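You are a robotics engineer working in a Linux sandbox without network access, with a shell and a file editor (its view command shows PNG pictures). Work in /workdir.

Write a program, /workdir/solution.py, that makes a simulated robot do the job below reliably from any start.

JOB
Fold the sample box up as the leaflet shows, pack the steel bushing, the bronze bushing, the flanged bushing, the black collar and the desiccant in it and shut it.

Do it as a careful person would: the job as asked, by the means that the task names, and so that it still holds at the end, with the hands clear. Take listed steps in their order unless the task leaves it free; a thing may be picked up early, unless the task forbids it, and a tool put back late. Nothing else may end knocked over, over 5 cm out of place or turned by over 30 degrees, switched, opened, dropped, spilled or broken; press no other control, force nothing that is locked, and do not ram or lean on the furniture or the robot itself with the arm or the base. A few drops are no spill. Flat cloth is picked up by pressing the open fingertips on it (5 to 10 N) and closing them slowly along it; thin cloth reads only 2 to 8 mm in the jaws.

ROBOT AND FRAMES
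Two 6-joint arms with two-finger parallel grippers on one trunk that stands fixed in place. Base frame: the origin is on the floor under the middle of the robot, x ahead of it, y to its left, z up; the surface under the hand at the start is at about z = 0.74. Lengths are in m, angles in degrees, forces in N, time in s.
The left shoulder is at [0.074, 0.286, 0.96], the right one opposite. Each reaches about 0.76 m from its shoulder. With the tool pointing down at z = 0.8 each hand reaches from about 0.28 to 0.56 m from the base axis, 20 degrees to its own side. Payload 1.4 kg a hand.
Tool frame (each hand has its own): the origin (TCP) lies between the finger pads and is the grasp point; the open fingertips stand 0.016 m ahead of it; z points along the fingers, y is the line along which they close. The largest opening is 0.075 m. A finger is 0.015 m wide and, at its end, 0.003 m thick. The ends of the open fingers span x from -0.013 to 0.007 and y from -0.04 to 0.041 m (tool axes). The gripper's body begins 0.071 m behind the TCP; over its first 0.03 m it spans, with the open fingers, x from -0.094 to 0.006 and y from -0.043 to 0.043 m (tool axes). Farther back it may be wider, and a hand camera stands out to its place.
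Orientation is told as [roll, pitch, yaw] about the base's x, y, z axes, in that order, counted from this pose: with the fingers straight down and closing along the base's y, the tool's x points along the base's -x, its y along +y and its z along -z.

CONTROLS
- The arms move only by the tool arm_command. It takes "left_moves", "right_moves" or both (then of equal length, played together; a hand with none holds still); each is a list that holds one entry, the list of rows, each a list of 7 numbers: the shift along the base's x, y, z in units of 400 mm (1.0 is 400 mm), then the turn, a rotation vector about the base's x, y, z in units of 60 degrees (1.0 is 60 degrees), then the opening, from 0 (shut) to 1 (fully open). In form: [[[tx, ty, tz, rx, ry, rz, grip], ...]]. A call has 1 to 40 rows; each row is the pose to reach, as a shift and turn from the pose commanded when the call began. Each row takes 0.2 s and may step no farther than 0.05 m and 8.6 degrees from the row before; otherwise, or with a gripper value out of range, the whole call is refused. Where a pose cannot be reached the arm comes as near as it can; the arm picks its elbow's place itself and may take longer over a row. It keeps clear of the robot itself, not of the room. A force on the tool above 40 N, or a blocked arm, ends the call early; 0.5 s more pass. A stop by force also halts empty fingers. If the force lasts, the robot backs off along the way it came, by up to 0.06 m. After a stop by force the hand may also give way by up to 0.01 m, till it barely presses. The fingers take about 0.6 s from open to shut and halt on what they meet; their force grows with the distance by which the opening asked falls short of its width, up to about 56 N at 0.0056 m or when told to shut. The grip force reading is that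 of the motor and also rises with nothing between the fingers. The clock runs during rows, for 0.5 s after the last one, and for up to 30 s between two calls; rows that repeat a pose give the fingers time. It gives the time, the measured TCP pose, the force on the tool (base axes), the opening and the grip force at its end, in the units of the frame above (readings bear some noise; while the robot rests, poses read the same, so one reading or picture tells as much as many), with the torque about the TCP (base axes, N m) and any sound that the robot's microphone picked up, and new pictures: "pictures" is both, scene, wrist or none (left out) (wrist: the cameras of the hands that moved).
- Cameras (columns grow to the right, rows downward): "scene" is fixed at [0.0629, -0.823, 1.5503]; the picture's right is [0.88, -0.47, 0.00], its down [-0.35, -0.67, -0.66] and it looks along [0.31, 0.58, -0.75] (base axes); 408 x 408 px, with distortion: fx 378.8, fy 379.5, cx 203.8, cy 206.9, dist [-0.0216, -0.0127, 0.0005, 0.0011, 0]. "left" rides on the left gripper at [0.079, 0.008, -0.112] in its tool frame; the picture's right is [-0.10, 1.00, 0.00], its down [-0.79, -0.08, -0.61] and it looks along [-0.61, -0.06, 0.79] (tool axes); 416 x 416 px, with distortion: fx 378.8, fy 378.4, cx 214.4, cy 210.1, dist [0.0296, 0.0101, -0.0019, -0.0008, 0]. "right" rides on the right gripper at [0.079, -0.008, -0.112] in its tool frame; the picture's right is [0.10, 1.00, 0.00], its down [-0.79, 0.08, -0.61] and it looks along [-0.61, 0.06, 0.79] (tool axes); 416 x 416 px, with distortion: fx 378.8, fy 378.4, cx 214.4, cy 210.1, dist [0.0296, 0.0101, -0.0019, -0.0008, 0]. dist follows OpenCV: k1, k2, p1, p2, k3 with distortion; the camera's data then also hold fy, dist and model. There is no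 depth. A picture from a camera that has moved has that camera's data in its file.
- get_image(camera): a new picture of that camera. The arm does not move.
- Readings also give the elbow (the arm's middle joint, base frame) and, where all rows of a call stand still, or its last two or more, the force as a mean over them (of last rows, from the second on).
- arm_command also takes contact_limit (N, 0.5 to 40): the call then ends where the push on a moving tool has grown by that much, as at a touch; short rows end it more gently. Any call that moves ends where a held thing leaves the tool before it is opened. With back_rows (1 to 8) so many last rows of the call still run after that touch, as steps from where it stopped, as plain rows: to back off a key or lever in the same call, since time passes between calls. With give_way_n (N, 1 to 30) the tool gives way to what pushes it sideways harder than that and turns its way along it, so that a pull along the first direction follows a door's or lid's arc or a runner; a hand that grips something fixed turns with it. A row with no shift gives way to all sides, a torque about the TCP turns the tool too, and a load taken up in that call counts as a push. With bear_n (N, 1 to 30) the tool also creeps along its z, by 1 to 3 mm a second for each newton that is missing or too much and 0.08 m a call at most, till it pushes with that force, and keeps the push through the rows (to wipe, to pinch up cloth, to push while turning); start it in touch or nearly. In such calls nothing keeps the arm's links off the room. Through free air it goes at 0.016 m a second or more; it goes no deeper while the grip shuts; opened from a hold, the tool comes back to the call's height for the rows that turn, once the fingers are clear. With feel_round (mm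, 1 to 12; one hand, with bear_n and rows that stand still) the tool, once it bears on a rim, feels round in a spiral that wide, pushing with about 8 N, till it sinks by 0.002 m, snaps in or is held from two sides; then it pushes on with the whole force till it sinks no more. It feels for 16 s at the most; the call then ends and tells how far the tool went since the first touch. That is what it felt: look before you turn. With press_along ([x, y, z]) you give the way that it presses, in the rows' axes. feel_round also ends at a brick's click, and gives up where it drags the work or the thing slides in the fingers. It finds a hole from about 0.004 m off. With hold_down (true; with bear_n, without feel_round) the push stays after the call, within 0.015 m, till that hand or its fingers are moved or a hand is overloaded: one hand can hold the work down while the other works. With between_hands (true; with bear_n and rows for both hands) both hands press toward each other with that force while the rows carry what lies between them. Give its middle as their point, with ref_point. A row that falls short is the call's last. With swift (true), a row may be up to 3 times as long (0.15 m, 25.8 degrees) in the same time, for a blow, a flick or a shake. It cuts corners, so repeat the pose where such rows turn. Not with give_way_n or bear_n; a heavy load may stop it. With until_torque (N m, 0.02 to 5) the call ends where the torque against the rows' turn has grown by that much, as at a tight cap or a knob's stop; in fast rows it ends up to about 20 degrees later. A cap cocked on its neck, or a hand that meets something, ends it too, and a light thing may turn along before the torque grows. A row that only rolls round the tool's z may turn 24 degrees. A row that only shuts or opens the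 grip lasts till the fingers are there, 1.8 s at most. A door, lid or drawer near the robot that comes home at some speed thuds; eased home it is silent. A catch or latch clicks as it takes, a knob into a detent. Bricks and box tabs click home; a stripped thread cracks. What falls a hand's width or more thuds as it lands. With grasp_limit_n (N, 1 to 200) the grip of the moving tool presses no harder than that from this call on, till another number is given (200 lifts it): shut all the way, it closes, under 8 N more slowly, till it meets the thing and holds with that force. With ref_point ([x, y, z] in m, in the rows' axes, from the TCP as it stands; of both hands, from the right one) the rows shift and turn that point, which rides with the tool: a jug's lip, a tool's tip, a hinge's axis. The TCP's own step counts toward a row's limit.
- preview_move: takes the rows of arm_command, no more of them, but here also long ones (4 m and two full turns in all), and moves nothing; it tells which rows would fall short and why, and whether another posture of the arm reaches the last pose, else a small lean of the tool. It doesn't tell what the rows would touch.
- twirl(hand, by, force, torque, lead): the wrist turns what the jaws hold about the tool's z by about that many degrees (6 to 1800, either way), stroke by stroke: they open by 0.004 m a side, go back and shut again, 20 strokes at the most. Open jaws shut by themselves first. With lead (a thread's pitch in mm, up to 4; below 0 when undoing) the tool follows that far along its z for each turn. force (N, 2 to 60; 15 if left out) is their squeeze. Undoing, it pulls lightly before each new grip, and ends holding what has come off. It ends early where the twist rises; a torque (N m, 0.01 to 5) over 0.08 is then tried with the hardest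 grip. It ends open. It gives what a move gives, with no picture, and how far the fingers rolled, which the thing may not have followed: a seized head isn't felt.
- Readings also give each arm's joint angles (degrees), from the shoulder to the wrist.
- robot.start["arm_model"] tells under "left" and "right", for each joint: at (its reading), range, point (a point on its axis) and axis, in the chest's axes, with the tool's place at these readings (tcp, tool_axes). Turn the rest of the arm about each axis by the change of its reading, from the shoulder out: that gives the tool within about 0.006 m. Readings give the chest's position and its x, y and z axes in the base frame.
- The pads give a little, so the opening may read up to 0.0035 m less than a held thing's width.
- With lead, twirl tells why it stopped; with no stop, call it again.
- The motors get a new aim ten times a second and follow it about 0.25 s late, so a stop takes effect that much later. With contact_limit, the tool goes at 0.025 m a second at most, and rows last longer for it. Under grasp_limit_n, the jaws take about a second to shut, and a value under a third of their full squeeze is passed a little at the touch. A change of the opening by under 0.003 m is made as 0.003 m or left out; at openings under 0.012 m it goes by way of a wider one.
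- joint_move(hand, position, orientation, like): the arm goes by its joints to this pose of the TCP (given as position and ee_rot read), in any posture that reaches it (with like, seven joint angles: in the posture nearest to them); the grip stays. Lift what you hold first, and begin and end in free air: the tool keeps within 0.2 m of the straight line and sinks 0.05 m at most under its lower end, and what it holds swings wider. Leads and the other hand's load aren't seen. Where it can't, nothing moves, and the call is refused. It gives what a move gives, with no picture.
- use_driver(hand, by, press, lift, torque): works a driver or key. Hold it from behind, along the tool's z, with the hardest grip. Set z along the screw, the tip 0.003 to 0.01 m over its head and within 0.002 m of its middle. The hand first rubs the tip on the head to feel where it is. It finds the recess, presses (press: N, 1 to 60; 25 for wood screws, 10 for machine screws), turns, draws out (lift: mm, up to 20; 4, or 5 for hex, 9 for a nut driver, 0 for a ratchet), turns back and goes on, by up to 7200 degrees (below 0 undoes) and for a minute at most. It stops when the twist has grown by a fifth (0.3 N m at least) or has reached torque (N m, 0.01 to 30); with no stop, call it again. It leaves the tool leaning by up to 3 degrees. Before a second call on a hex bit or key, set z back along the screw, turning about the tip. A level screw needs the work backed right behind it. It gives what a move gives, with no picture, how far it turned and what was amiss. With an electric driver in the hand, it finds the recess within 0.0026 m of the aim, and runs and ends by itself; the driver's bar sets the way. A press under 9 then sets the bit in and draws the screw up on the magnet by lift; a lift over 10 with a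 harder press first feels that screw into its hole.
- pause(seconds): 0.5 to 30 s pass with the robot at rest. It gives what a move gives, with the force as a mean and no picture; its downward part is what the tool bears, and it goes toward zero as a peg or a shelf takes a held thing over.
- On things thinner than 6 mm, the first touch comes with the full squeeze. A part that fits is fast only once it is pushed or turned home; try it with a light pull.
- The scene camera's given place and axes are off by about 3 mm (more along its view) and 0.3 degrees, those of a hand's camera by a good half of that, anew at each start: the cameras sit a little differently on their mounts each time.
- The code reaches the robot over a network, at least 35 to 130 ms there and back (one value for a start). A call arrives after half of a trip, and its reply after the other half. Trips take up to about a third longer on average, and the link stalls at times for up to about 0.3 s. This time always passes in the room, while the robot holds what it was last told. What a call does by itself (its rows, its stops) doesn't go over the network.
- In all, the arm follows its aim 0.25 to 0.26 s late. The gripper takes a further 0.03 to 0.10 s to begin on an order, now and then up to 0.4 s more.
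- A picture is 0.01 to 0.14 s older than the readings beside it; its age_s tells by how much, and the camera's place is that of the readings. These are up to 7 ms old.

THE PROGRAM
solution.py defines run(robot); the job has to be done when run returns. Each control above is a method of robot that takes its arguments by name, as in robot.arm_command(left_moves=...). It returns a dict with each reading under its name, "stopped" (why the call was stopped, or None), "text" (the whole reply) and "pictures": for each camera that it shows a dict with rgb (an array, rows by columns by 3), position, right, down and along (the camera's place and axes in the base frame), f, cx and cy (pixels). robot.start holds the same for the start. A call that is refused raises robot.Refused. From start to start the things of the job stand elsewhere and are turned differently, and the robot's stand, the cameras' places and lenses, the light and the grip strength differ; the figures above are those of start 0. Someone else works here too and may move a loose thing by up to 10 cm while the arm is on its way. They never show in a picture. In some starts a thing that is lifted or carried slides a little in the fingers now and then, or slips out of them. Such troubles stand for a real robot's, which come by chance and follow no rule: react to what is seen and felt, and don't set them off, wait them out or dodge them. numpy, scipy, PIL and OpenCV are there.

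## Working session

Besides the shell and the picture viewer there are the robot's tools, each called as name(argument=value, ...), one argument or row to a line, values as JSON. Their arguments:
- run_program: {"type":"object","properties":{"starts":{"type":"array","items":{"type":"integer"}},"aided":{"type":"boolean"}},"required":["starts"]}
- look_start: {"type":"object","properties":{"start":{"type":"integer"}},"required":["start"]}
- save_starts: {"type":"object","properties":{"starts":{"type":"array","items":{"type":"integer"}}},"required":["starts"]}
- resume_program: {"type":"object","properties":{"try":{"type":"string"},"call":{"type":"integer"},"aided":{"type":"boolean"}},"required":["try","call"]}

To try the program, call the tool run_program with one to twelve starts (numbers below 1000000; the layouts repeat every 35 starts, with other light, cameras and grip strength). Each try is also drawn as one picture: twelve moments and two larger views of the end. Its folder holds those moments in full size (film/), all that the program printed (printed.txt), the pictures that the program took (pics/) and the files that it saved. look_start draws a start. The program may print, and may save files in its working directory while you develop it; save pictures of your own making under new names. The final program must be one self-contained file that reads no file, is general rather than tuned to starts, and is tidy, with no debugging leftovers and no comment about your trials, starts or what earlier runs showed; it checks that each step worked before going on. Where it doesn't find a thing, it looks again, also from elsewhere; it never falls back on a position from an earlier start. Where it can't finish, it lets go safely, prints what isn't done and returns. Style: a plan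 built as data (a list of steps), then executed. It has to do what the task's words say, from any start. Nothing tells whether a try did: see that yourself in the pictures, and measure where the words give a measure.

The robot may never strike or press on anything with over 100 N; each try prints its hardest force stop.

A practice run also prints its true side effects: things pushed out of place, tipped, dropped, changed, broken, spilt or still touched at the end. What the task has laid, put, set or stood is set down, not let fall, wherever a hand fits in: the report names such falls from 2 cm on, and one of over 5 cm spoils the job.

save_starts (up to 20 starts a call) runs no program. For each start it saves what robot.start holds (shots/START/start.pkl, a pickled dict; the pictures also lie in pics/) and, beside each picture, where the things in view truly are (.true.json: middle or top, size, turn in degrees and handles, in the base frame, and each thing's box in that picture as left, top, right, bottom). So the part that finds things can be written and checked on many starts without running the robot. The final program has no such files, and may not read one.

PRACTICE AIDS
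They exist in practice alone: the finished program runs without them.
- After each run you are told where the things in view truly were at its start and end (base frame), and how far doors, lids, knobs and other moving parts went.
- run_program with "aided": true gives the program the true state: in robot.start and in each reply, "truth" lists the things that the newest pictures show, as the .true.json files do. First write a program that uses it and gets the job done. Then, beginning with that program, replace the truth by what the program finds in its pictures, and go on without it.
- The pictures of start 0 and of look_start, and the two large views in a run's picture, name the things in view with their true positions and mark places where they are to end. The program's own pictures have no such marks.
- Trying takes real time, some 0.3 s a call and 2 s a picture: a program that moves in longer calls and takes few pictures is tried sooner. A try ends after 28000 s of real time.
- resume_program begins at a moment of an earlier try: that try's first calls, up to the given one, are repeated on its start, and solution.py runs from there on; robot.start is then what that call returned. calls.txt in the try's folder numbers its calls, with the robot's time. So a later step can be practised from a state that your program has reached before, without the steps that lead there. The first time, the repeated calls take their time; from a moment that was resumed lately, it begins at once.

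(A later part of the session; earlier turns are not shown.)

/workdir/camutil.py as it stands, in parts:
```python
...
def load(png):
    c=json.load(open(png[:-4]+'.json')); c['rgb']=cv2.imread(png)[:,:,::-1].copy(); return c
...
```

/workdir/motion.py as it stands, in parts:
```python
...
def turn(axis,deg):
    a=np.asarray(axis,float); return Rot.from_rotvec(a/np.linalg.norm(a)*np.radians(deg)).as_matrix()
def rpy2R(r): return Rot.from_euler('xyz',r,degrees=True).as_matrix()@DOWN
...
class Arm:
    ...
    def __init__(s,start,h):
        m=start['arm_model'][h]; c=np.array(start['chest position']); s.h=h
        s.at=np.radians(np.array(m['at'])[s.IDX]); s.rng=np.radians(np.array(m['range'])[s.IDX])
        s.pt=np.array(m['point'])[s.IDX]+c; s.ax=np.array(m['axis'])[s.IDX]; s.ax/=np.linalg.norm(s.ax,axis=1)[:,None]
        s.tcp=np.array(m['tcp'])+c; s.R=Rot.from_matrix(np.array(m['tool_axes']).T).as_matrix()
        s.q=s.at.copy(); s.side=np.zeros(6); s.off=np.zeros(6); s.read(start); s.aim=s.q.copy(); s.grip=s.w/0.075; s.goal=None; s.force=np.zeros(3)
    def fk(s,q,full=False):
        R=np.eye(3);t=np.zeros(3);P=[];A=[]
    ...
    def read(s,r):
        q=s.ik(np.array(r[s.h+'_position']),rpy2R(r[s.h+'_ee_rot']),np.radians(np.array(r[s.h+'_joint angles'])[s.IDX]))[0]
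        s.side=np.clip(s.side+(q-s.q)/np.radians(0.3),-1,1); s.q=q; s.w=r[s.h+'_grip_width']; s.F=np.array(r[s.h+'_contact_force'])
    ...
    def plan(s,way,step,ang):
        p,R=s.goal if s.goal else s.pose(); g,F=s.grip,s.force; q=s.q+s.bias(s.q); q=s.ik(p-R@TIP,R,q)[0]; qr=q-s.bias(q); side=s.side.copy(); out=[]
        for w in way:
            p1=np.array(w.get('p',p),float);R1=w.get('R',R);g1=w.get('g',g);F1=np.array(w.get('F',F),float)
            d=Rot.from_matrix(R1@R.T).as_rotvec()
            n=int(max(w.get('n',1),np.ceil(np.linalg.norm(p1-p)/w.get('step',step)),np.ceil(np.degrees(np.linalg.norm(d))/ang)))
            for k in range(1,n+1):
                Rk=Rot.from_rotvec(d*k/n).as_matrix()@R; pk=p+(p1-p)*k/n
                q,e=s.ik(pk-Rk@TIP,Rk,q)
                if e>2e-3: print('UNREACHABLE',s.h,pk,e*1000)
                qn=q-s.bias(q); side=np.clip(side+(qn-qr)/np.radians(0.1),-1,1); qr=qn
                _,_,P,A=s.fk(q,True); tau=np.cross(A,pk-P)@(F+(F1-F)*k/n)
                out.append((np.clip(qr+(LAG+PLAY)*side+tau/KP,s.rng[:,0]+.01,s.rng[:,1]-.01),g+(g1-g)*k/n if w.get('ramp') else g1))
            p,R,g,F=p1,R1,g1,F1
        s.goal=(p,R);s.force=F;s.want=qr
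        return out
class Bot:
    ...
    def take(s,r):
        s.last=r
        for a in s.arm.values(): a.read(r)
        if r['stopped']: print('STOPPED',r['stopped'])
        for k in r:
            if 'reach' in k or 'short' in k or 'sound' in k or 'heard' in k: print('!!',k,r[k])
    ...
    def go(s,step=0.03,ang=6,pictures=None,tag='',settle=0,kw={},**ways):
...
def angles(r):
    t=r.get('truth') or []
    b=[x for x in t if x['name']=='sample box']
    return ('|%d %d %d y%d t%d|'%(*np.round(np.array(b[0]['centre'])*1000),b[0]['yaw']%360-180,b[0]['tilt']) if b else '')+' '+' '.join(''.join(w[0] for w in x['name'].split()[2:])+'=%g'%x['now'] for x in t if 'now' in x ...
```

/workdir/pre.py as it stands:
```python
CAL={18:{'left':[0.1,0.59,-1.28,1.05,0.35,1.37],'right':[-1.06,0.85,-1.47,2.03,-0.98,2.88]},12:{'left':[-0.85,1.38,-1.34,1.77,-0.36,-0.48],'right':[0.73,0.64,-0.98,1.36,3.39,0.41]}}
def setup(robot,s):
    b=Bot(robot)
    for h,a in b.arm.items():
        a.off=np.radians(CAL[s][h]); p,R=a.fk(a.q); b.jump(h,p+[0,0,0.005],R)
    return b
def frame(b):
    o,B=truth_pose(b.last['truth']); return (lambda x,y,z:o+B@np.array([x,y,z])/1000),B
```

```bash
cd /workdir && cat kin.py vis0.py camutil.py truthutil.py mont.py
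```

```text
import numpy as np
from scipy.spatial.transform import Rotation as Rot
def _rot(a,t):
    K=np.array([[0,-a[2],a[1]],[a[2],0,-a[0]],[-a[1],a[0],0]]); return np.eye(3)+np.sin(t)*K+(1-np.cos(t))*K@K
class Kin:
    IDX=[0,1,3,4,5,6]
    def __init__(s,start,h):
        m=start['arm_model'][h]; c=np.array(start['chest position'])
        s.at=np.radians(np.array(m['at'])[s.IDX]); s.rng=np.radians(np.array(m['range'])[s.IDX])
        s.pt=np.array(m['point'])[s.IDX]+c; s.ax=np.array(m['axis'])[s.IDX]; s.ax/=np.linalg.norm(s.ax,axis=1)[:,None]
        s.tcp=np.array(m['tcp'])+c; s.R=Rot.from_matrix(np.array(m['tool_axes']).T).as_matrix()
    def fk(s,q,full=False):
        R=np.eye(3);t=np.zeros(3);P=[];A=[]
        for i in range(6):
            P.append(R@s.pt[i]+t);A.append(R@s.ax[i])
            Q=_rot(s.ax[i],q[i]-s.at[i]); t=t+R@(s.pt[i]-Q@s.pt[i]); R=R@Q
        p=R@s.tcp+t
        if full: return p,R@s.R,np.array(P),np.array(A)
        return p,R@s.R
    def jac(s,q):
        p,R,P,A=s.fk(q,True); return np.vstack([np.cross(A,p-P).T,A.T])
    def ik(s,p,R,q=None,it=60):
        q=np.radians([0,30,90,50,90,0]) if q is None else np.array(q)
        for _ in range(it):
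            a,B,P,A=s.fk(q,True)
            e=np.r_[p-a,0.2*Rot.from_matrix(R@B.T).as_rotvec()]
            if np.linalg.norm(e)<1e-5:break
            J=np.vstack([np.cross(A,a-P).T,0.2*A.T])
            d=np.linalg.solve(J.T@J+1e-4*np.eye(6),J.T@e)
            q=np.clip(q+d*min(1,0.4/np.abs(d).max()),s.rng[:,0],s.rng[:,1])
        return q,np.linalg.norm(e)
    def margin(s,q): return np.degrees(np.minimum(q-s.rng[:,0],s.rng[:,1]-q).min())
import numpy as np, cv2
from scipy.spatial.transform import Rotation as Rot
HALF=np.array([(0,181.5),(35,181.5),(38,185),(68,185),(71,181.5),(91.5,181.5),(94,135.4),(94,128.6),(96.5,128.6),(96.5,81.6),(99,81.6),(99,136.5),(131,136.5),(142,118),(142,78.2),(143.8,78.2),
 (143.8,-78.2),(142,-78.2),(142,-114),(131,-131.5),(99,-131.5),(99,-81.6),(96.5,-81.6),(96.5,-128.8),(92,-128.8),(92,-134),(110,-146),(122,-161),(130,-179),(130,-259),(92,-275),(92,-281.5),(88,-281.5),(75,-320),(0,-320)],float)
OUT=np.vstack([HALF[1:-1],(HALF*[-1,1])[::-1][1:-1]])
SLOTS=[np.array([(35,72.5),(71,72.5),(71,77),(35,77)],float),np.array([(-71,72.5),(-35,72.5),(-35,77),(-71,77)],float)]
class Cam:
    def __init__(s,c):
        s.rgb=c['rgb'];s.p=np.array(c['position'],float);s.R=Rot.from_matrix(np.array([c['right'],c['down'],c['along']],float).T).as_matrix()
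        s.K=np.array([[c['f'],0,c['cx']],[0,c['fy'],c['cy']],[0,0,1.]]);s.D=np.array(c['dist'],float)
    def pix(s,Q):
        D=s.D;z=np.maximum(Q[:,2],1e-3);x=Q[:,0]/z;y=Q[:,1]/z;r=np.minimum(x*x+y*y,2);k=1+D[0]*r+D[1]*r*r
        return np.stack([s.K[0,0]*(x*k+2*D[2]*x*y+D[3]*(r+2*x*x))+s.K[0,2],s.K[1,1]*(y*k+D[2]*(r+2*y*y)+2*D[3]*x*y)+s.K[1,2]],1)
    def proj(s,P,p=None,R=None):
        return s.pix((np.asarray(P,float).reshape(-1,3)-(s.p if p is None else p))@(s.R if R is None else R))
    def rays(s,uv):
        x=cv2.undistortPoints(np.asarray(uv,float).reshape(-1,1,2),s.K,s.D).reshape(-1,2);return np.c_[x,np.ones(len(x))]
def finger_mask(cam,tp,tR,w,grow=12):
    m=np.zeros(cam.rgb.shape[:2],np.uint8)
    lv=[(0.016,-0.006,0.0025),(-0.006,-0.022,0.006),(-0.04,-0.047,0.02),(-0.066,-0.094,0.022)]
    parts=[[(x,y,z) for x in(-0.094,0.007) for y in(-0.06,0.06) for z in(-0.064,-0.09)]]
    for sg in(1,-1):
        for a,b in zip(lv,lv[1:]):
            parts.append([(x,sg*(w/2+y),z) for z,x0,t in(a,b) for x in(x0,0.007) for y in(0,t)])
    for P in parts:
        uv=cam.proj(tp+np.array(P)@tR.T); cv2.fillConvexPoly(m,cv2.convexHull(np.round(uv).astype(np.int32)),1)
    return cv2.dilate(m,np.ones((2*grow+1,)*2,np.uint8))>0
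def samp(im,uv): return cv2.remap(im,uv[...,0].astype(np.float32).reshape(len(uv),-1),uv[...,1].astype(np.float32).reshape(len(uv),-1),cv2.INTER_LINEAR,borderMode=cv2.BORDER_REPLICATE).reshape(uv.shape[:-1])
_T={}
def template(sig):
    if sig not in _T:
        m=np.zeros((900,700),np.float32);cv2.fillPoly(m,[np.round(OUT+[350,500]).astype(np.int32)],1)
        _T[sig]=cv2.GaussianBlur(m,(0,0),sig)
    return _T[sig]
def move(p,R,x,c):
    Q=Rot.from_rotvec(x[3:]).as_matrix();return c+Q@(p-c)+x[:3],Q@R
def warm(rgb):
    f=cv2.GaussianBlur(rgb.astype(np.float32),(0,0),0.7);return (f[...,0]-f[...,2]),(f[...,0]-f[...,2])/(f.sum(2)/3+15)
def coarse(cam,p,R,c,fm,prior):
    n=warm(cam.rgb)[1];M=np.clip((n-0.15)/0.1,0,1).astype(np.float32);ok=(~fm).astype(np.float32)
    g=np.mgrid[4:412:6,4:412:6].reshape(2,-1).T[:,::-1];g=g[~fm[g[:,1],g[:,0]]];d=cam.rays(g);x=np.zeros(6)
    def T(x,sig):
        a,B=move(p,R,x,c);D=d@B.T;P=a+D*((0.003-a[2])/np.minimum(D[:,2],-0.05))[:,None]
        return samp(template(sig),P[:,:2]*1000+[350,500])
    for sig in(16,8,4,2):
        s=sig*379/250;m=(cv2.GaussianBlur(M*ok,(0,0),s)/(cv2.GaussianBlur(ok,(0,0),s)+1e-6))[g[:,1],g[:,0]]
        for it in range(6):
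            t=T(x,sig);J=np.stack([(T(x+e,sig)-T(x-e,sig))/(2*e.sum()) for e in np.diag([1e-3]*3+[4e-3]*3)],1)
            r=m-t;w=1/(1+(r/0.4)**2)/1.0
            x=x+np.linalg.solve((J.T*w)@J+np.diag(prior**-2.),(J.T*w)@r-x/prior**2)
    return move(p,R,x,c),np.mean(np.abs(r)>0.5)
def edge_pts(step=3):
    P=[];N=[]
    for poly in [OUT]+SLOTS:
        for a,b in zip(poly,np.roll(poly,-1,0)):
            L=np.linalg.norm(b-a)
            if L<4: continue
            t=(b-a)/L;k=max(1,int((L-3)/step))
            for s in (np.arange(k)+.5)/k*(L-3)+1.5: P.append(a+t*s);N.append([-t[1],t[0]])
    return np.c_[np.array(P)/1000,np.full(len(P),0.003)],np.c_[N,np.zeros(len(N))]
EP,EN=edge_pts()
def fine(cam,p,R,c,fm,prior):
    W=warm(cam.rgb)[0];x=np.zeros(6);H,Wd=W.shape
    for rng in(10,6,3,3,2):
        f=lambda x,P=EP:cam.proj(P,*move(p,R,x,c))
        uv=f(x);tg=f(x,EP+np.cross(EN,[0,0,1e-3]))-uv;n=np.c_[tg[:,1],-tg[:,0]];n/=np.linalg.norm(n,axis=1)[:,None]+1e-12
        n*=np.sign(np.sum(n*(f(x,EP+EN*1e-3)-uv),1))[:,None]
        ok=(uv>3).all(1)&(uv<Wd-4).all(1);ok[ok]=~fm[uv[ok,1].astype(int),uv[ok,0].astype(int)]
        s=np.arange(-rng-1,rng+1.01,0.5);pr=samp(W,uv[ok][:,None]+n[ok][:,None]*s[None,:,None]);g=pr[:,:-2]-pr[:,2:]
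        k=np.clip(np.argmax(g*np.exp(-.5*(s[1:-1]/(rng*1.2))**2),1),1,g.shape[1]-2);i=np.arange(len(k));a,b,cc=g[i,k-1],g[i,k],g[i,k+1]
        off=s[1:-1][k]+0.5*np.clip(0.5*(a-cc)/np.minimum(a-2*b+cc,-1e-6),-1,1);good=b>5
        J=np.stack([np.sum((f(x+e)-uv)*n,1)[ok]/1e-5 for e in np.eye(6)*1e-5],1);dx=np.zeros(6)
        for it in range(5):
            r=off-J@dx;w=good/(1+(r/(rng/4))**2)/4
            A=(J.T*w)@J+np.diag(prior**-2.);dx=np.linalg.solve(A,(J.T*w)@off-x/prior**2)
        x=x+dx
    return move(p,R,x,c),dict(n=int(good.sum()),of=int(ok.sum()),rms=float(np.median(np.abs(r[good]))) if good.any() else 9,cov=np.linalg.inv(A),idx=np.where(ok)[0][good],res=r[good],uv=(uv[ok]+n[ok]*off[:,None])[good],nrm=n[ok][good])
def overlay(cam,p,R,col=(255,0,0),im=None):
    im=cv2.resize(cam.rgb,None,fx=2,fy=2,interpolation=cv2.INTER_CUBIC) if im is None else im
    for u in cam.proj(EP,p,R):
        if (np.abs(u)<1000).all(): cv2.circle(im,tuple(np.round(u*2+.5).astype(int)),1,col,-1)
    return im
import json,numpy as np,cv2
def load(png):
    c=json.load(open(png[:-4]+'.json')); c['rgb']=cv2.imread(png)[:,:,::-1].copy(); return c
def KD(c): return np.array([[c['f'],0,c['cx']],[0,c['fy'],c['cy']],[0,0,1.]]),np.array(c['dist'],float)
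def proj(c,P):
    K,D=KD(c); R=np.array([c['right'],c['down'],c['along']]); Q=(np.asarray(P,float).reshape(-1,3)-np.array(c['position']))@R.T
    x=Q[:,0]/Q[:,2];y=Q[:,1]/Q[:,2];r=x*x+y*y;k=1+D[0]*r+D[1]*r*r
    u=x*k+2*D[2]*x*y+D[3]*(r+2*x*x);v=y*k+D[2]*(r+2*y*y)+2*D[3]*x*y
    o=np.stack([K[0,0]*u+K[0,2],K[1,1]*v+K[1,2]],1); o[(Q[:,2]<0.01)|(r>1.5)]=-1e4
    return o
def rect(c,o,ex,ey,w,h,res):
    u,v=np.meshgrid(np.arange(w),np.arange(h)); P=np.array(o)+res*(u[...,None]*np.array(ex)+v[...,None]*np.array(ey))
    m=proj(c,P).reshape(h,w,2).astype(np.float32); return cv2.remap(c['rgb'],m[...,0],m[...,1],cv2.INTER_CUBIC)
def grid(im,step,x0,y0,dx,dy):
    im=im.copy()
    for k,u in enumerate(range(0,im.shape[1],step)):
        im[:,u]=im[:,u]*0.6+np.array([0,100,100]);cv2.putText(im,str(x0+k*dx),(u+1,10),0,0.35,(255,0,0))
    for k,v in enumerate(range(0,im.shape[0],step)):
        im[v]=im[v]*0.6+np.array([0,100,100]);cv2.putText(im,str(y0+k*dy),(1,v-1),0,0.35,(255,0,0))
    return im
import json,numpy as np
def truth_pose(things):
    d={x['name']:x for x in things}; c=np.array(d['sample box']['centre'])
    A=[];B=[]
    M={'back wall':[0,-.1053],'front wall':[0,.1053],'right side':[-.1202,0],'left side':[.1202,0],'wall top':[0,.1322],'inner wall':[0,.1585],'right back ear':[-.12,-.1047],'right front ear':[-.12,.1074],'left front ear':[.12,.1074],'left back ear':[.12,-.1047],'lid':[0,-.2051],'right lid wing':[-.1101,-.2083]}
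    A.append([0,0]);B.append(c[:2])
    for k,v in M.items():
        if 'sample box '+k in d: A.append(v);B.append(d['sample box '+k]['centre'][:2])
    A=np.array(A)@[1,1j];B=np.array(B)@[1,1j]
    r=np.sum((B-B.mean())*np.conj(A-A.mean()));r/=abs(r);t=B.mean()-r*A.mean()
    return np.array([t.real,t.imag]),np.angle(r)
def start_things(s):
    out={}
    for c in('scene','left','right'):
        for x in json.load(open(f'shots/{s}/pics/000_{c}.true.json'))['things']: out[x['name']]=x
    return list(out.values())
import sys
from PIL import Image, ImageDraw
def mont(files,out,cols=4,scale=1.0,labels=None):
    ims=[Image.open(f).convert('RGB') for f in files]
    w=int(max(i.width for i in ims)*scale);h=int(max(i.height for i in ims)*scale)
    rows=(len(ims)+cols-1)//cols
    M=Image.new('RGB',(w*cols,h*rows))
    for k,i in enumerate(ims):
        i=i.resize((int(i.width*scale),int(i.height*scale)),Image.LANCZOS)
        ImageDraw.Draw(i).text((3,3),labels[k] if labels else files[k][-28:],fill=(255,255,0))
        M.paste(i,(w*(k%cols),h*(k//cols)))
    M.save(out)
if __name__=='__main__':
    mont(sys.argv[4:],sys.argv[1],int(sys.argv[2]),float(sys.argv[3]))
```

View /workdir/start0/pics/000_scene.png

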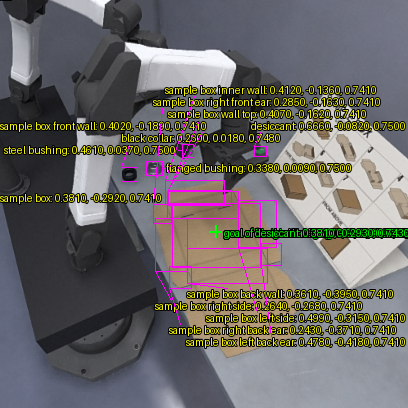

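```bash
cd /workdir && ls runs v shots/18 shots/18/pics && ls runs/012_start18 runs/012_start18/film && python3 -c "
import json
t=json.load(open('shots/18/pics/000_scene.true.json'))
for x in t['things']: print(x)
print([k for k in t])
"
```

```text
runs:
002_start1
004_start0
005_start0
006_start0
007_start18
008_start12
008_start13
008_start18
009_start18
010_start18
011_start18
012_start18

shots/18:
pics
start.pkl

shots/18/pics:
000_left.json
000_left.png
000_left.true.json
000_right.json
000_right.png
000_right.true.json
000_scene.json
000_scene.png
000_scene.true.json

v:
a.png
b.png
blank_avg.npy
cal.pkl
cal.txt
runs/012_start18:
calls.txt
film
film.png
pics
printed.txt
solution.py

runs/012_start18/film:
00_0s.png
01_13s.png
02_18s.png
03_29s.png
04_40s.png
05_46s.png
06_57s.png
07_63s.png
08_74s.png
09_84s.png
10_91s.png
11_100s.png
{'name': 'sample box', 'centre': [0.44, -0.05, 0.741], 'size': [0.193, 0.163, 0.003], 'yaw': 172.0, 'tilt': 0, 'foot_top_z': [0.74, 0.743], 'box': [130, 206, 235, 284]}
{'name': 'steel bushing', 'centre': [0.452, 0.182, 0.75], 'size': [0.044, 0.044, 0.02], 'yaw': -140.0, 'tilt': 0, 'foot_top_z': [0.74, 0.76], 'box': [127, 187, 138, 197]}
{'name': 'sample box inside', 'top': [0.439, -0.052, 0.743], 'size': [0.166, 0.126], 'yaw': 172.0}
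{'name': 'bronze bushing', 'centre': [0.378, 0.263, 0.75], 'size': [0.038, 0.038, 0.021], 'yaw': -98.0, 'tilt': 0, 'foot_top_z': [0.74, 0.761]}
{'name': 'flanged bushing', 'centre': [0.555, 0.176, 0.75], 'size': [0.048, 0.048, 0.021], 'yaw': 108.0, 'tilt': 0, 'foot_top_z': [0.74, 0.761], 'box': [153, 167, 170, 182]}
{'name': 'black collar', 'centre': [0.534, 0.37, 0.748], 'size': [0.047, 0.047, 0.017], 'yaw': 83.0, 'tilt': 0, 'foot_top_z': [0.74, 0.757]}
{'name': 'desiccant', 'centre': [0.618, 0.286, 0.75], 'size': [0.038, 0.038, 0.02], 'yaw': -32.0, 'tilt': 0, 'foot_top_z': [0.74, 0.76], 'box': [149, 142, 162, 154]}
{'name': 'sample box right side', 'centre': [0.321, -0.034, 0.741], 'moves': 'turns', 'axis': [0.14, 0.99, 0.0], 'pivot': [0.344, -0.037, 0.741], 'now': 0.0, 'shut_open': [90.0, 0.0], 'box': [113, 238, 164, 293]}
{'name': 'sample box right front ear', 'centre': [0.336, 0.073, 0.741], 'handles': [[0.343, 0.095, 0.741]], 'moves': 'turns', 'axis': [0.99, -0.14, 0.0], 'pivot': [0.331, 0.044, 0.741], 'now': -0.0, 'shut_open': [90.0, 0.0], 'box': [107, 224, 130, 246]}
{'name': 'sample box right back ear', 'centre': [0.306, -0.137, 0.741], 'handles': [[0.308, -0.158, 0.741]], 'moves': 'turns', 'axis': [-0.99, 0.14, 0.0], 'pivot': [0.309, -0.111, 0.741], 'now': 0.0, 'shut_open': [90.0, 0.0], 'box': [146, 283, 175, 309]}
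{'name': 'sample box inner wall', 'centre': [0.461, 0.107, 0.741], 'handles': [[0.464, 0.122, 0.741]], 'moves': 'turns', 'axis': [0.99, -0.14, 0.0], 'pivot': [0.458, 0.084, 0.741], 'now': 0.0, 'shut_open': [90.0, 0.0], 'box': [114, 186, 184, 224]}
{'name': 'sample box front wall', 'centre': [0.454, 0.054, 0.741], 'moves': 'turns', 'axis': [0.99, -0.14, 0.0], 'pivot': [0.451, 0.031, 0.741], 'now': -0.0, 'shut_open': [90.0, 0.0], 'box': [121, 195, 196, 237]}
{'name': 'sample box wall top', 'centre': [0.458, 0.081, 0.741], 'moves': 'turns', 'axis': [0.99, -0.14, 0.0], 'pivot': [0.457, 0.077, 0.741], 'now': -0.0, 'shut_open': [90.0, 0.0], 'box': [122, 195, 186, 225]}
{'name': 'sample box back wall', 'centre': [0.425, -0.154, 0.741], 'moves': 'turns', 'axis': [-0.99, 0.14, 0.0], 'pivot': [0.428, -0.131, 0.741], 'now': -0.0, 'shut_open': [90.0, 0.0], 'box': [164, 246, 247, 300]}
{'name': 'sample box right lid wing', 'centre': [0.302, -0.241, 0.741], 'handles': [[0.288, -0.25, 0.741]], 'moves': 'turns', 'axis': [0.14, 0.99, 0.0], 'pivot': [0.32, -0.241, 0.741], 'now': 0.0, 'shut_open': [90.0, 0.0], 'box': [173, 301, 218, 358]}
{'name': 'sample box lid', 'centre': [0.411, -0.253, 0.741], 'moves': 'turns', 'axis': [-0.99, 0.14, 0.0], 'pivot': [0.422, -0.178, 0.741], 'now': 0.0, 'shut_open': [90.0, 0.0], 'box': [178, 260, 293, 356]}
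['time_s', 'things']
```

```bash
cd /workdir && ls runs/002_start1/pics | head -50; ls runs/012_start18/pics | head -30; python3 mont.py v/a.png 4 0.8 runs/012_start18/film/*.png
```

```text
000_left.json
000_left.png
000_right.json
000_right.png
000_scene.json
000_scene.png
000_left.json
000_left.png
000_right.json
000_right.png
000_scene.json
000_scene.png
014_right.json
014_right.png
028_right.json
028_right.png
042_right.json
042_right.png
055_right.json
055_right.png
069_right.json
069_right.png
083_right.json
083_right.png
```

View /workdir/runs/012_start18/film.png

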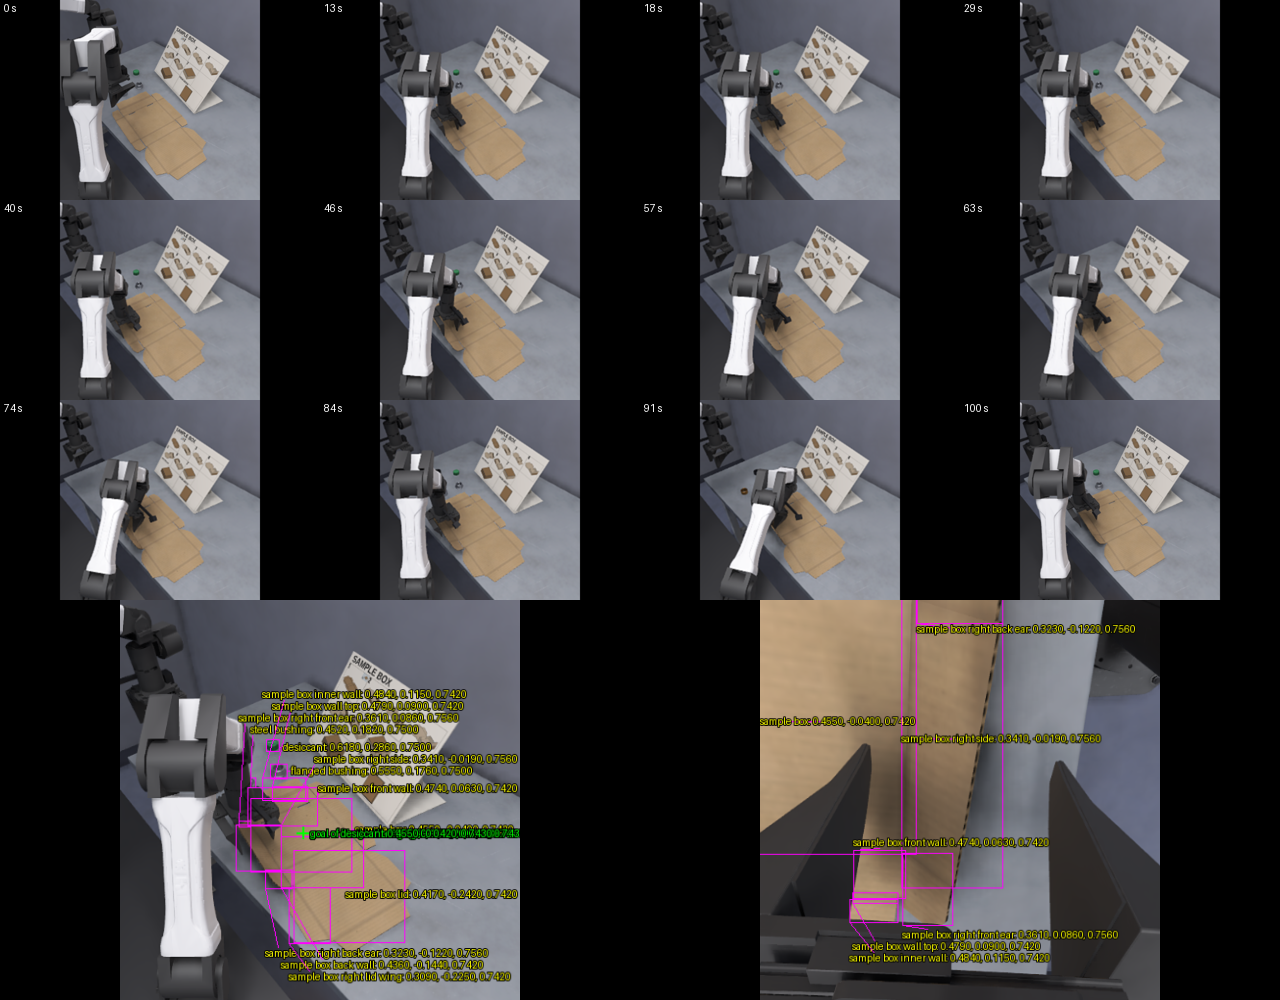

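```bash
cd /workdir && cat > exp2.py <<'EOF'
def run(robot):
    b=setup(robot,18); W,B=frame(b); a=b.arm['right']; b.verbose=False
    print(np.degrees(a.rng).T)
    b.go(left=[dict(p=[0.3,0.35,0.92])])
    def show(t): print(t,'w%.1f'%(a.w*1000),b.last['right_grasp_force'],a.F,angles(b.last))
    R=B@rpy2R([0,0,90])
    b.go(right=[dict(p=W(0,-40,60),R=R,g=1),dict(p=W(0,-40,10))],settle=1)
    b.go(right=[dict(p=W(0,-40,3)),dict(F=[0,0,-6],n=2)]); show('press')
    b.go(right=[dict(p=[0.385,-0.29,0.743],R=rpy2R([0,0,90]))],step=0.02); show('drag')
    b.go(right=[dict(F=[0,0,0]),dict(p=[0.385,-0.29,0.80])],pictures='scene'); show('up')
    y=0; L=47.3
    def pose(d,ph,w,N=15,up=0):
        t=np.radians(ph); m=np.array([96.5-d+w/2*np.cos(t),y,3+w/2*np.sin(t)+up])
        return dict(p=W(*m),R=B@turn(Y,-ph)@rpy2R([0,0,90]),F=[0,0,-N])
    def arc(d,th):
        t=np.radians(th); v=np.array([d+L*np.cos(t),L*np.sin(t)-3]); return pose(d,np.degrees(np.arctan2(v[1],v[0])),np.linalg.norm(v))
    W,B=frame(b)
    b.go(right=[pose(21,0,75,0,60),pose(21,0,75,0,15)],settle=2)
    b.go(right=[dict(pose(21,0,75,0),n=3),dict(F=[0,0,-15],n=3)])
    b.go(right=[dict(g=0,n=6)],kw=dict(grasp_limit_n=12)); W,B=frame(b); d=a.w*1000-L; show('shut')
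    b.go(right=[arc(d,t) for t in np.linspace(0,70,11)[1:]]); show('lift')
    b.go(right=[dict(g=1,n=1)],pictures='wrist'); show('open')
    b.go(right=[dict(p=W(110,y,90),F=[0,0,0])]); show('up')
    for ph,frac in ((20,0.3),(20,0.6),(20,1),(20,1),(20,1)):
        W,B=frame(b); th=[x['now'] for x in b.last['truth'] if x['name'].endswith('left side')][0]
        d=min(60,(68-L*np.cos(np.radians(th-ph)))/np.cos(np.radians(ph))); print('-- d',d)
        w0=pose(d,ph,75,0); up=-w0['R'][:,2]
        b.go(right=[dict(w0,p=w0['p']+0.07*up,g=1),dict(w0,p=w0['p']+0.012*up)],settle=2)
        b.go(right=[dict(w0,n=2),dict(F=[0,0,-15],n=3)]); show('down')
        w1=d*np.cos(np.radians(ph))*(1-frac)+6
        b.go(right=[dict(pose(d,ph,w1),g=w1/75,ramp=1,n=12),dict(n=3)],pictures='wrist',kw=dict(grasp_limit_n=15)); show('squeeze')
        b.go(right=[dict(pose(d,ph,75),g=1,ramp=1,n=6),dict(n=3)]); show('open')
        b.go(right=[dict(F=[0,0,0]),dict(w0,p=w0['p']+0.07*up)],pictures='wrist'); show('up')
    b.take(robot.pause(seconds=20)); show('later')
EOF
cat motion.py pre.py exp2.py > solution.py
```

```text
(no output)
```

run_program(
  starts=[18],
  aided=true,
)

```text
start 18: the program ran to its end; ended at 108 s after 52 calls; force stops 0; side effects: none; picture: runs/013_start18/film.png
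truly, at the start (base frame, m): sample box middle [0.44, -0.05, 0.741], turned 172.0 degrees; steel bushing middle [0.452, 0.182, 0.75], turned -140.0 degrees; sample box inside top [0.439, -0.052, 0.743], turned 172.0 degrees; bronze bushing middle [0.378, 0.263, 0.75], turned -98.0 degrees; flanged bushing middle [0.555, 0.176, 0.75], turned 108.0 degrees; black collar middle [0.534, 0.37, 0.748], turned 83.0 degrees; desiccant middle [0.618, 0.286, 0.75], turned -32.0 degrees; sample box right side middle [0.321, -0.034, 0.741], turned to 0.0 degrees (shut 90.0, open 0.0); sample box right front ear middle [0.336, 0.073, 0.741], turned to -0.0 degrees (shut 90.0, open 0.0); sample box right back ear middle [0.306, -0.137, 0.741], turned to 0.0 degrees (shut 90.0, open 0.0); sample box inner wall middle [0.461, 0.107, 0.741], turned to 0.0 degrees (shut 90.0, open 0.0); sample box front wall middle [0.454, 0.054, 0.741], turned to -0.0 degrees (shut 90.0, open 0.0); sample box wall top middle [0.458, 0.081, 0.741], turned to -0.0 degrees (shut 90.0, open 0.0); sample box back wall middle [0.425, -0.154, 0.741], turned to -0.0 degrees (shut 90.0, open 0.0); sample box right lid wing middle [0.302, -0.241, 0.741], turned to 0.0 degrees (shut 90.0, open 0.0); sample box lid middle [0.411, -0.253, 0.741], turned to 0.0 degrees (shut 90.0, open 0.0)
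truly, at the end (base frame, m): sample box middle [0.377, -0.185, 0.741], turned -177.0 degrees; steel bushing middle [0.452, 0.182, 0.75], turned -140.0 degrees; sample box inside top [0.377, -0.187, 0.743], turned -177.0 degrees; bronze bushing middle [0.378, 0.263, 0.75], turned -98.0 degrees; flanged bushing middle [0.555, 0.176, 0.75], turned 108.0 degrees; black collar middle [0.534, 0.37, 0.748], turned 83.0 degrees; desiccant middle [0.618, 0.286, 0.75], turned -32.0 degrees; sample box left side middle [0.497, -0.18, 0.742], turned to 0.3 degrees (shut 90.0, open 0.0); sample box left back ear middle [0.502, -0.284, 0.742], turned to 0.4 degrees (shut 90.0, open 0.0); sample box left front ear middle [0.493, -0.073, 0.742], turned to 0.3 degrees (shut 90.0, open 0.0); sample box back wall middle [0.382, -0.29, 0.742], turned to 0.0 degrees (shut 90.0, open 0.0); sample box front wall middle [0.373, -0.08, 0.742], turned to 0.1 degrees (shut 90.0, open 0.0); sample box wall top middle [0.372, -0.053, 0.742], turned to -0.0 degrees (shut 90.0, open 0.0); sample box inner wall middle [0.37, -0.027, 0.742], turned to -0.0 degrees (shut 90.0, open 0.0); sample box right side middle [0.257, -0.19, 0.742], turned to 0.3 degrees (shut 90.0, open 0.0); sample box left lid wing middle [0.496, -0.388, 0.742], turned to 0.3 degrees (shut 90.0, open 0.0)
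truly, parts that move: sample box right side turns from 90 (shut) to 0 (open) degrees: 0 at the start, 0 to 0.3 on the way, 0.3 at the end; sample box right front ear turns from 90 (shut) to 0 (open) degrees: -0 at the start, -0 to -0 on the way, -0 at the end; sample box right back ear turns from 90 (shut) to 0 (open) degrees: 0 at the start, 0 to 0.2 on the way, 0.2 at the end; sample box inner wall turns from 90 (shut) to 0 (open) degrees: 0 at the start, 0 to 0 on the way, -0 at the end; sample box front wall turns from 90 (shut) to 0 (open) degrees: -0 at the start, -0 to 0.1 on the way, 0.1 at the end; sample box wall top turns from 90 (shut) to 0 (open) degrees: -0 at the start, -0 to -0 on the way, -0 at the end; sample box back wall turns from 90 (shut) to 0 (open) degrees: -0 at the start, -0 to 0.1 on the way, 0 at the end; sample box right lid wing turns from 90 (shut) to 0 (open) degrees: 0 at the start, 0 to 0.1 on the way, 0.1 at the end
[[-148.  -88.    2.  -88.    2. -118.]
 [ 173.  118.  175.   88.  178.  118.]]
press w74.9 0.0 [-2.  -0.9 10.9] |440 -50 741 y-8 t0| 
drag w74.9 0.1 [4.5 3.6 7.6] |388 -184 741 y1 t0| 
up w74.9 0.0 [-0.2  1.  -2. ] |387 -186 741 y2 t0| 
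shut w69.4 15.2 [-1.2 -0.9 19.7] |387 -186 741 y2 t0| 
lift w28.5 0.0 [ 0.1  0.8 15. ] |388 -186 741 y2 t0| 
open w73.7 0.1 [4.6 0.5 8.2] |388 -186 741 y2 t0| 
up w74.9 0.0 [ 0.4 -0.1 -2.2] |374 -190 741 y3 t0| 
-- d 25.00428236715753
down w74.1 0.1 [-3.3 -0.2 17.7] |374 -190 741 y3 t0| 
squeeze w21.1 0.1 [ 2.7 -0.5  9.9] |378 -189 741 y3 t0| 
open w74.5 0.1 [-0.8  0.9 17.7] |375 -188 741 y3 t0| 
up w74.9 0.0 [4.1 0.5 0. ] |375 -188 742 y3 t0| 
-- d 24.974595640394472
down w74.5 0.0 [-3.   0.4 17.3] |375 -188 741 y3 t0| 
squeeze w17.5 0.0 [ 2.7 -0.6  9.8] |380 -187 741 y2 t0| 
open w74.1 0.1 [-0.4  1.1 16.7] |378 -187 741 y2 t0| 
up w74.9 0.1 [ 4.   1.3 -0.6] |377 -187 742 y2 t0| 
-- d 24.974595640394472
down w74.1 0.2 [-2.8  0.5 17.9] |377 -187 741 y2 t0| 
squeeze w12.1 0.1 [ 3.3  0.3 10.3] |378 -187 741 y2 t0| 
open w74.1 0.1 [-1.3  0.8 17. ] |376 -187 741 y3 t0| 
up w74.9 0.0 [ 4.8  0.6 -0.4] |376 -187 742 y3 t0| 
-- d 24.974595640394472
down w74.5 0.2 [-2.6  0.6 17.7] |376 -187 741 y3 t0| 
squeeze w10.9 0.1 [3.5 0.2 8.4] |380 -186 741 y2 t0| 
open w74.1 0.1 [-1.8 -0.7 16.9] |378 -185 741 y2 t0| 
up w74.9 0.1 [ 3.9  1.1 -1. ] |378 -185 741 y2 t0| 
-- d 24.974595640394472
down w74.5 0.0 [-3.7  0.2 18.4] |379 -185 741 y2 t0| 
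squeeze w7.8 0.2 [ 1.9 -0.3 10.1] |380 -185 741 y2 t0| 
open w74.1 0.2 [-1.   0.1 16.4] |378 -185 741 y2 t0| 
up w74.9 0.0 [ 4.6  0.6 -0.2] |377 -185 741 y3 t0| 
later w74.9 0.0 [ 2.5  0.7 -1.2] |377 -185 741 y3 t0|
```

```bash
cd /workdir && ls runs/013_start18/pics runs/013_start18/film; cat runs/013_start18/calls.txt | head -20; python3 mont.py v/a.png 3 1 runs/013_start18/film/0[2-4]*.png $(ls runs/013_start18/pics/*right.png | sed -n 2,4p)
```

```text
runs/013_start18/film:
00_0s.png
01_7s.png
02_18s.png
03_24s.png
04_35s.png
05_40s.png
06_52s.png
07_59s.png
08_71s.png
09_76s.png
10_108s.png
11_108s.png

runs/013_start18/pics:
000_left.json
000_left.png
000_right.json
000_right.png
000_scene.json
000_scene.png
009_scene.json
009_scene.png
017_right.json
017_right.png
025_right.json
025_right.png
028_right.json
028_right.png
034_right.json
034_right.png
037_right.json
037_right.png
043_right.json
043_right.png
046_right.json
046_right.png
052_right.json
052_right.png
055_right.json
055_right.png
061_right.json
061_right.png
064_right.json
064_right.png
1 0.8 s joint_move
2 1.5 s joint_move
3 2.9 s arm_command
4 6.9 s arm_command
5 7.6 s arm_command
6 8.8 s arm_command
7 11.6 s arm_command
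8 12.9 s arm_command
9 15.1 s arm_command
10 15.8 s arm_command
11 16.6 s arm_command
12 18.4 s arm_command
13 20.1 s arm_command
14 23.0 s arm_command
15 24.3 s arm_command
16 26.0 s arm_command
17 28.2 s arm_command
18 29.0 s arm_command
19 29.7 s arm_command
20 31.3 s arm_command
```

View /workdir/v/a.png

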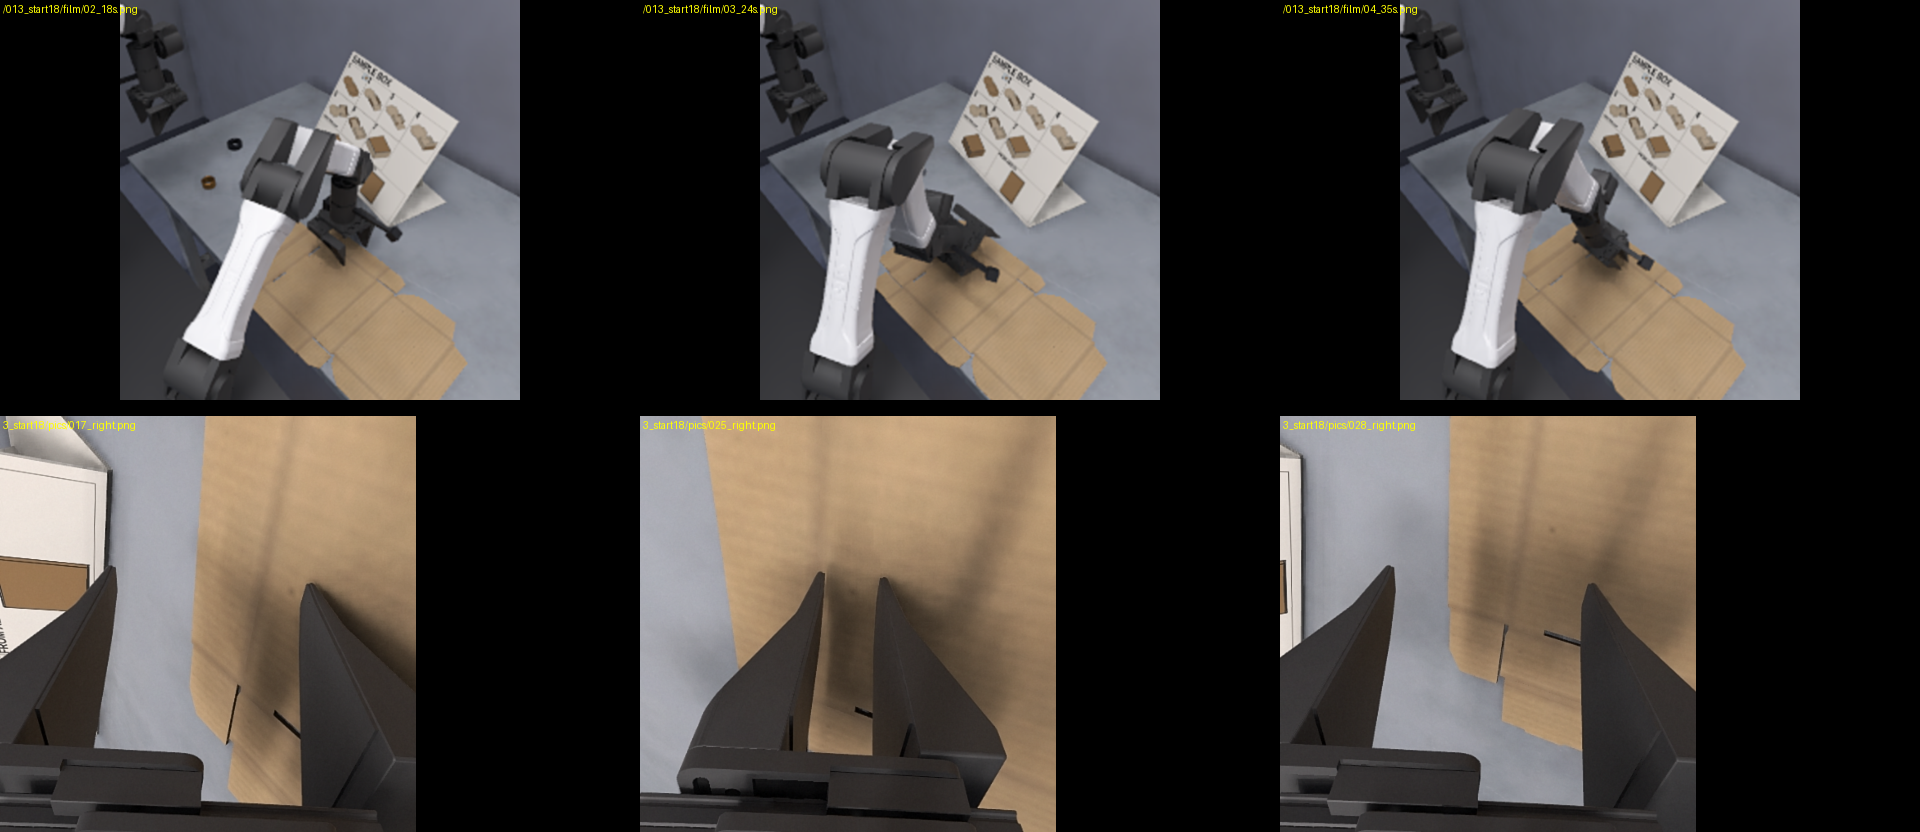

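```bash
cd /workdir
python3 - <<'EOF'
s=open('motion.py').read()
s=s.replace("tau=np.cross(A,pk-P)@(F+(F1-F)*k/n)","tau=np.cross(A,pk+Rk[:,1]*(at+(at1-at)*k/n)-P)@(F+(F1-F)*k/n)")
s=s.replace("g,F=s.grip,s.force;","g,F,at=s.grip,s.force,s.at_y;").replace("g1=w.get('g',g);","g1=w.get('g',g);at1=w.get('at',at);").replace("p,R,g,F=p1,R1,g1,F1","p,R,g,F,at=p1,R1,g1,F1,at1").replace("s.force=F;s.want=qr","s.force=F;s.at_y=at;s.want=qr").replace("s.goal=None; s.force=np.zeros(3)\n    def fk","s.goal=None; s.force=np.zeros(3); s.at_y=0\n    def fk")
open('motion.py','w').write(s)
EOF
cat >> pre.py <<'EOF'
def now(b,name):
    for x in b.last['truth']:
        if x['name']=='sample box '+name: return x['now']
class Fold:
    """s: mm inward from the hinge; finger 1 on the parent, finger 2 outside."""
    def __init__(s,b,h,name,H,out,L,cam,pitch=0):
        s.b,s.h,s.name,s.H,s.out,s.L,s.cam,s.pitch=b,h,name,np.array([*H,0.]),np.array([*out,0.]),L,np.array([*cam,0.]),pitch; s.a=b.arm[h]; s.see()
    def see(s): s.W,s.B=frame(s.b)
    def pose(s,d,ph,w,N=15,up=0,both=False):
        t=np.radians(ph); v=s.out*np.cos(t)+Z*np.sin(t); z=s.out*np.sin(t)-Z*np.cos(t)
        y=np.cross(z,s.cam); sg=np.sign(y@v); R=np.array([s.cam,y,z]).T@turn(Y,s.pitch)
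        return dict(p=s.W(*(s.H-s.out*d+3*Z+v*w/2-z*up)),R=s.B@R,F=[0,0,-N],at=0 if both else -sg*w/2000)
    def arc(s,d,th,N=15):
        t=np.radians(th); v=np.array([d+s.L*np.cos(t),s.L*np.sin(t)-3]); return s.pose(d,np.degrees(np.arctan2(v[1],v[0])),np.linalg.norm(v),N)
    def show(s,t): print(t,'w%.1f'%(s.a.w*1000),s.b.last['right_grasp_force'],s.a.F,angles(s.b.last))
    def go(s,way,**k): s.b.go(**{s.h:way},**k)
    def lift(s,top,bias=-4,N0=5,N=15,G=12):
        s.see(); d=69-s.L
        s.go([dict(s.pose(d,bias,75,0,60),g=1),s.pose(d,bias,75,0,15)],settle=2)
        s.go([dict(s.pose(d,bias,75,0,2),n=3),dict(F=[0,0,-N0],n=2)])
        s.go([dict(g=0,n=6)],kw=dict(grasp_limit_n=G)); s.show('shut')
        s.go([dict(F=[0,0,-N],n=3)]); s.see(); d=s.a.w*1000-s.L; s.show('press')
        s.go([s.arc(d,t,N) for t in np.linspace(0,top,int(top/6)+1)[1:]]); s.show('lift')
        w=s.a.goal[1]; ph=np.degrees(np.arctan2(s.L*np.sin(np.radians(top))-3,d+s.L*np.cos(np.radians(top))))
        s.go([dict(s.pose(d,ph,75),g=1,ramp=1,n=4)],pictures='wrist')
        s.go([dict(F=[0,0,0]),s.pose(d,ph,75,0,60)]); s.show('up')
    def squeeze(s,ph,frac,G=15):
        s.see(); th=now(s.b,s.name)
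        d=min(60,(68-s.L*np.cos(np.radians(th-ph)))/np.cos(np.radians(ph))); print('-- d',d)
        s.go([dict(s.pose(d,ph,75,0,70),g=1),s.pose(d,ph,75,0,12)],settle=2)
        s.go([dict(s.pose(d,ph,75,0),n=2),dict(F=[0,0,-15],n=3)])
        w1=d*np.cos(np.radians(ph))*(1-frac)+6
        s.go([dict(s.pose(d,ph,w1),g=w1/75,ramp=1,n=12),dict(n=3)],pictures='wrist',kw=dict(grasp_limit_n=G)); s.show('squeeze')
        s.go([dict(s.pose(d,ph,75),g=1,ramp=1,n=6),dict(n=3)])
        s.go([dict(F=[0,0,0]),s.pose(d,ph,75,0,70)],pictures='wrist'); s.show('up')
def drag(b,p,yaw,N=12):
    W,B=frame(b); R=B@rpy2R([0,0,90])
    b.go(right=[dict(p=W(0,0,60),R=R,g=1),dict(p=W(0,0,10))],settle=1)
    b.go(right=[dict(p=W(0,0,3)),dict(F=[0,0,-N],n=2)])
    b.go(right=[dict(p=[*p,0.743],R=rpy2R([0,0,90+yaw]))],step=0.02)
    b.go(right=[dict(F=[0,0,0]),dict(p=[*p,0.80])],pictures='scene'); print('drag',angles(b.last))
EOF
cat > exp2.py <<'EOF'
def run(robot):
    b=setup(robot,18); b.verbose=False
    b.go(left=[dict(p=[0.3,0.35,0.92])])
    drag(b,(0.385,-0.25),0)
    f=Fold(b,'right','left side',(96.5,0),(1,0),47.3,(0,-1))
    for k in range(3):
        f.lift(75)
        if now(b,f.name)>20: break
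    else: return
    for ph,frac in ((10,0.3),(20,0.6),(20,1),(20,1)): f.squeeze(ph,frac)
    b.take(robot.pause(seconds=20)); f.show('later')
EOF
cat motion.py pre.py exp2.py > solution.py
```

```text
(no output)
```

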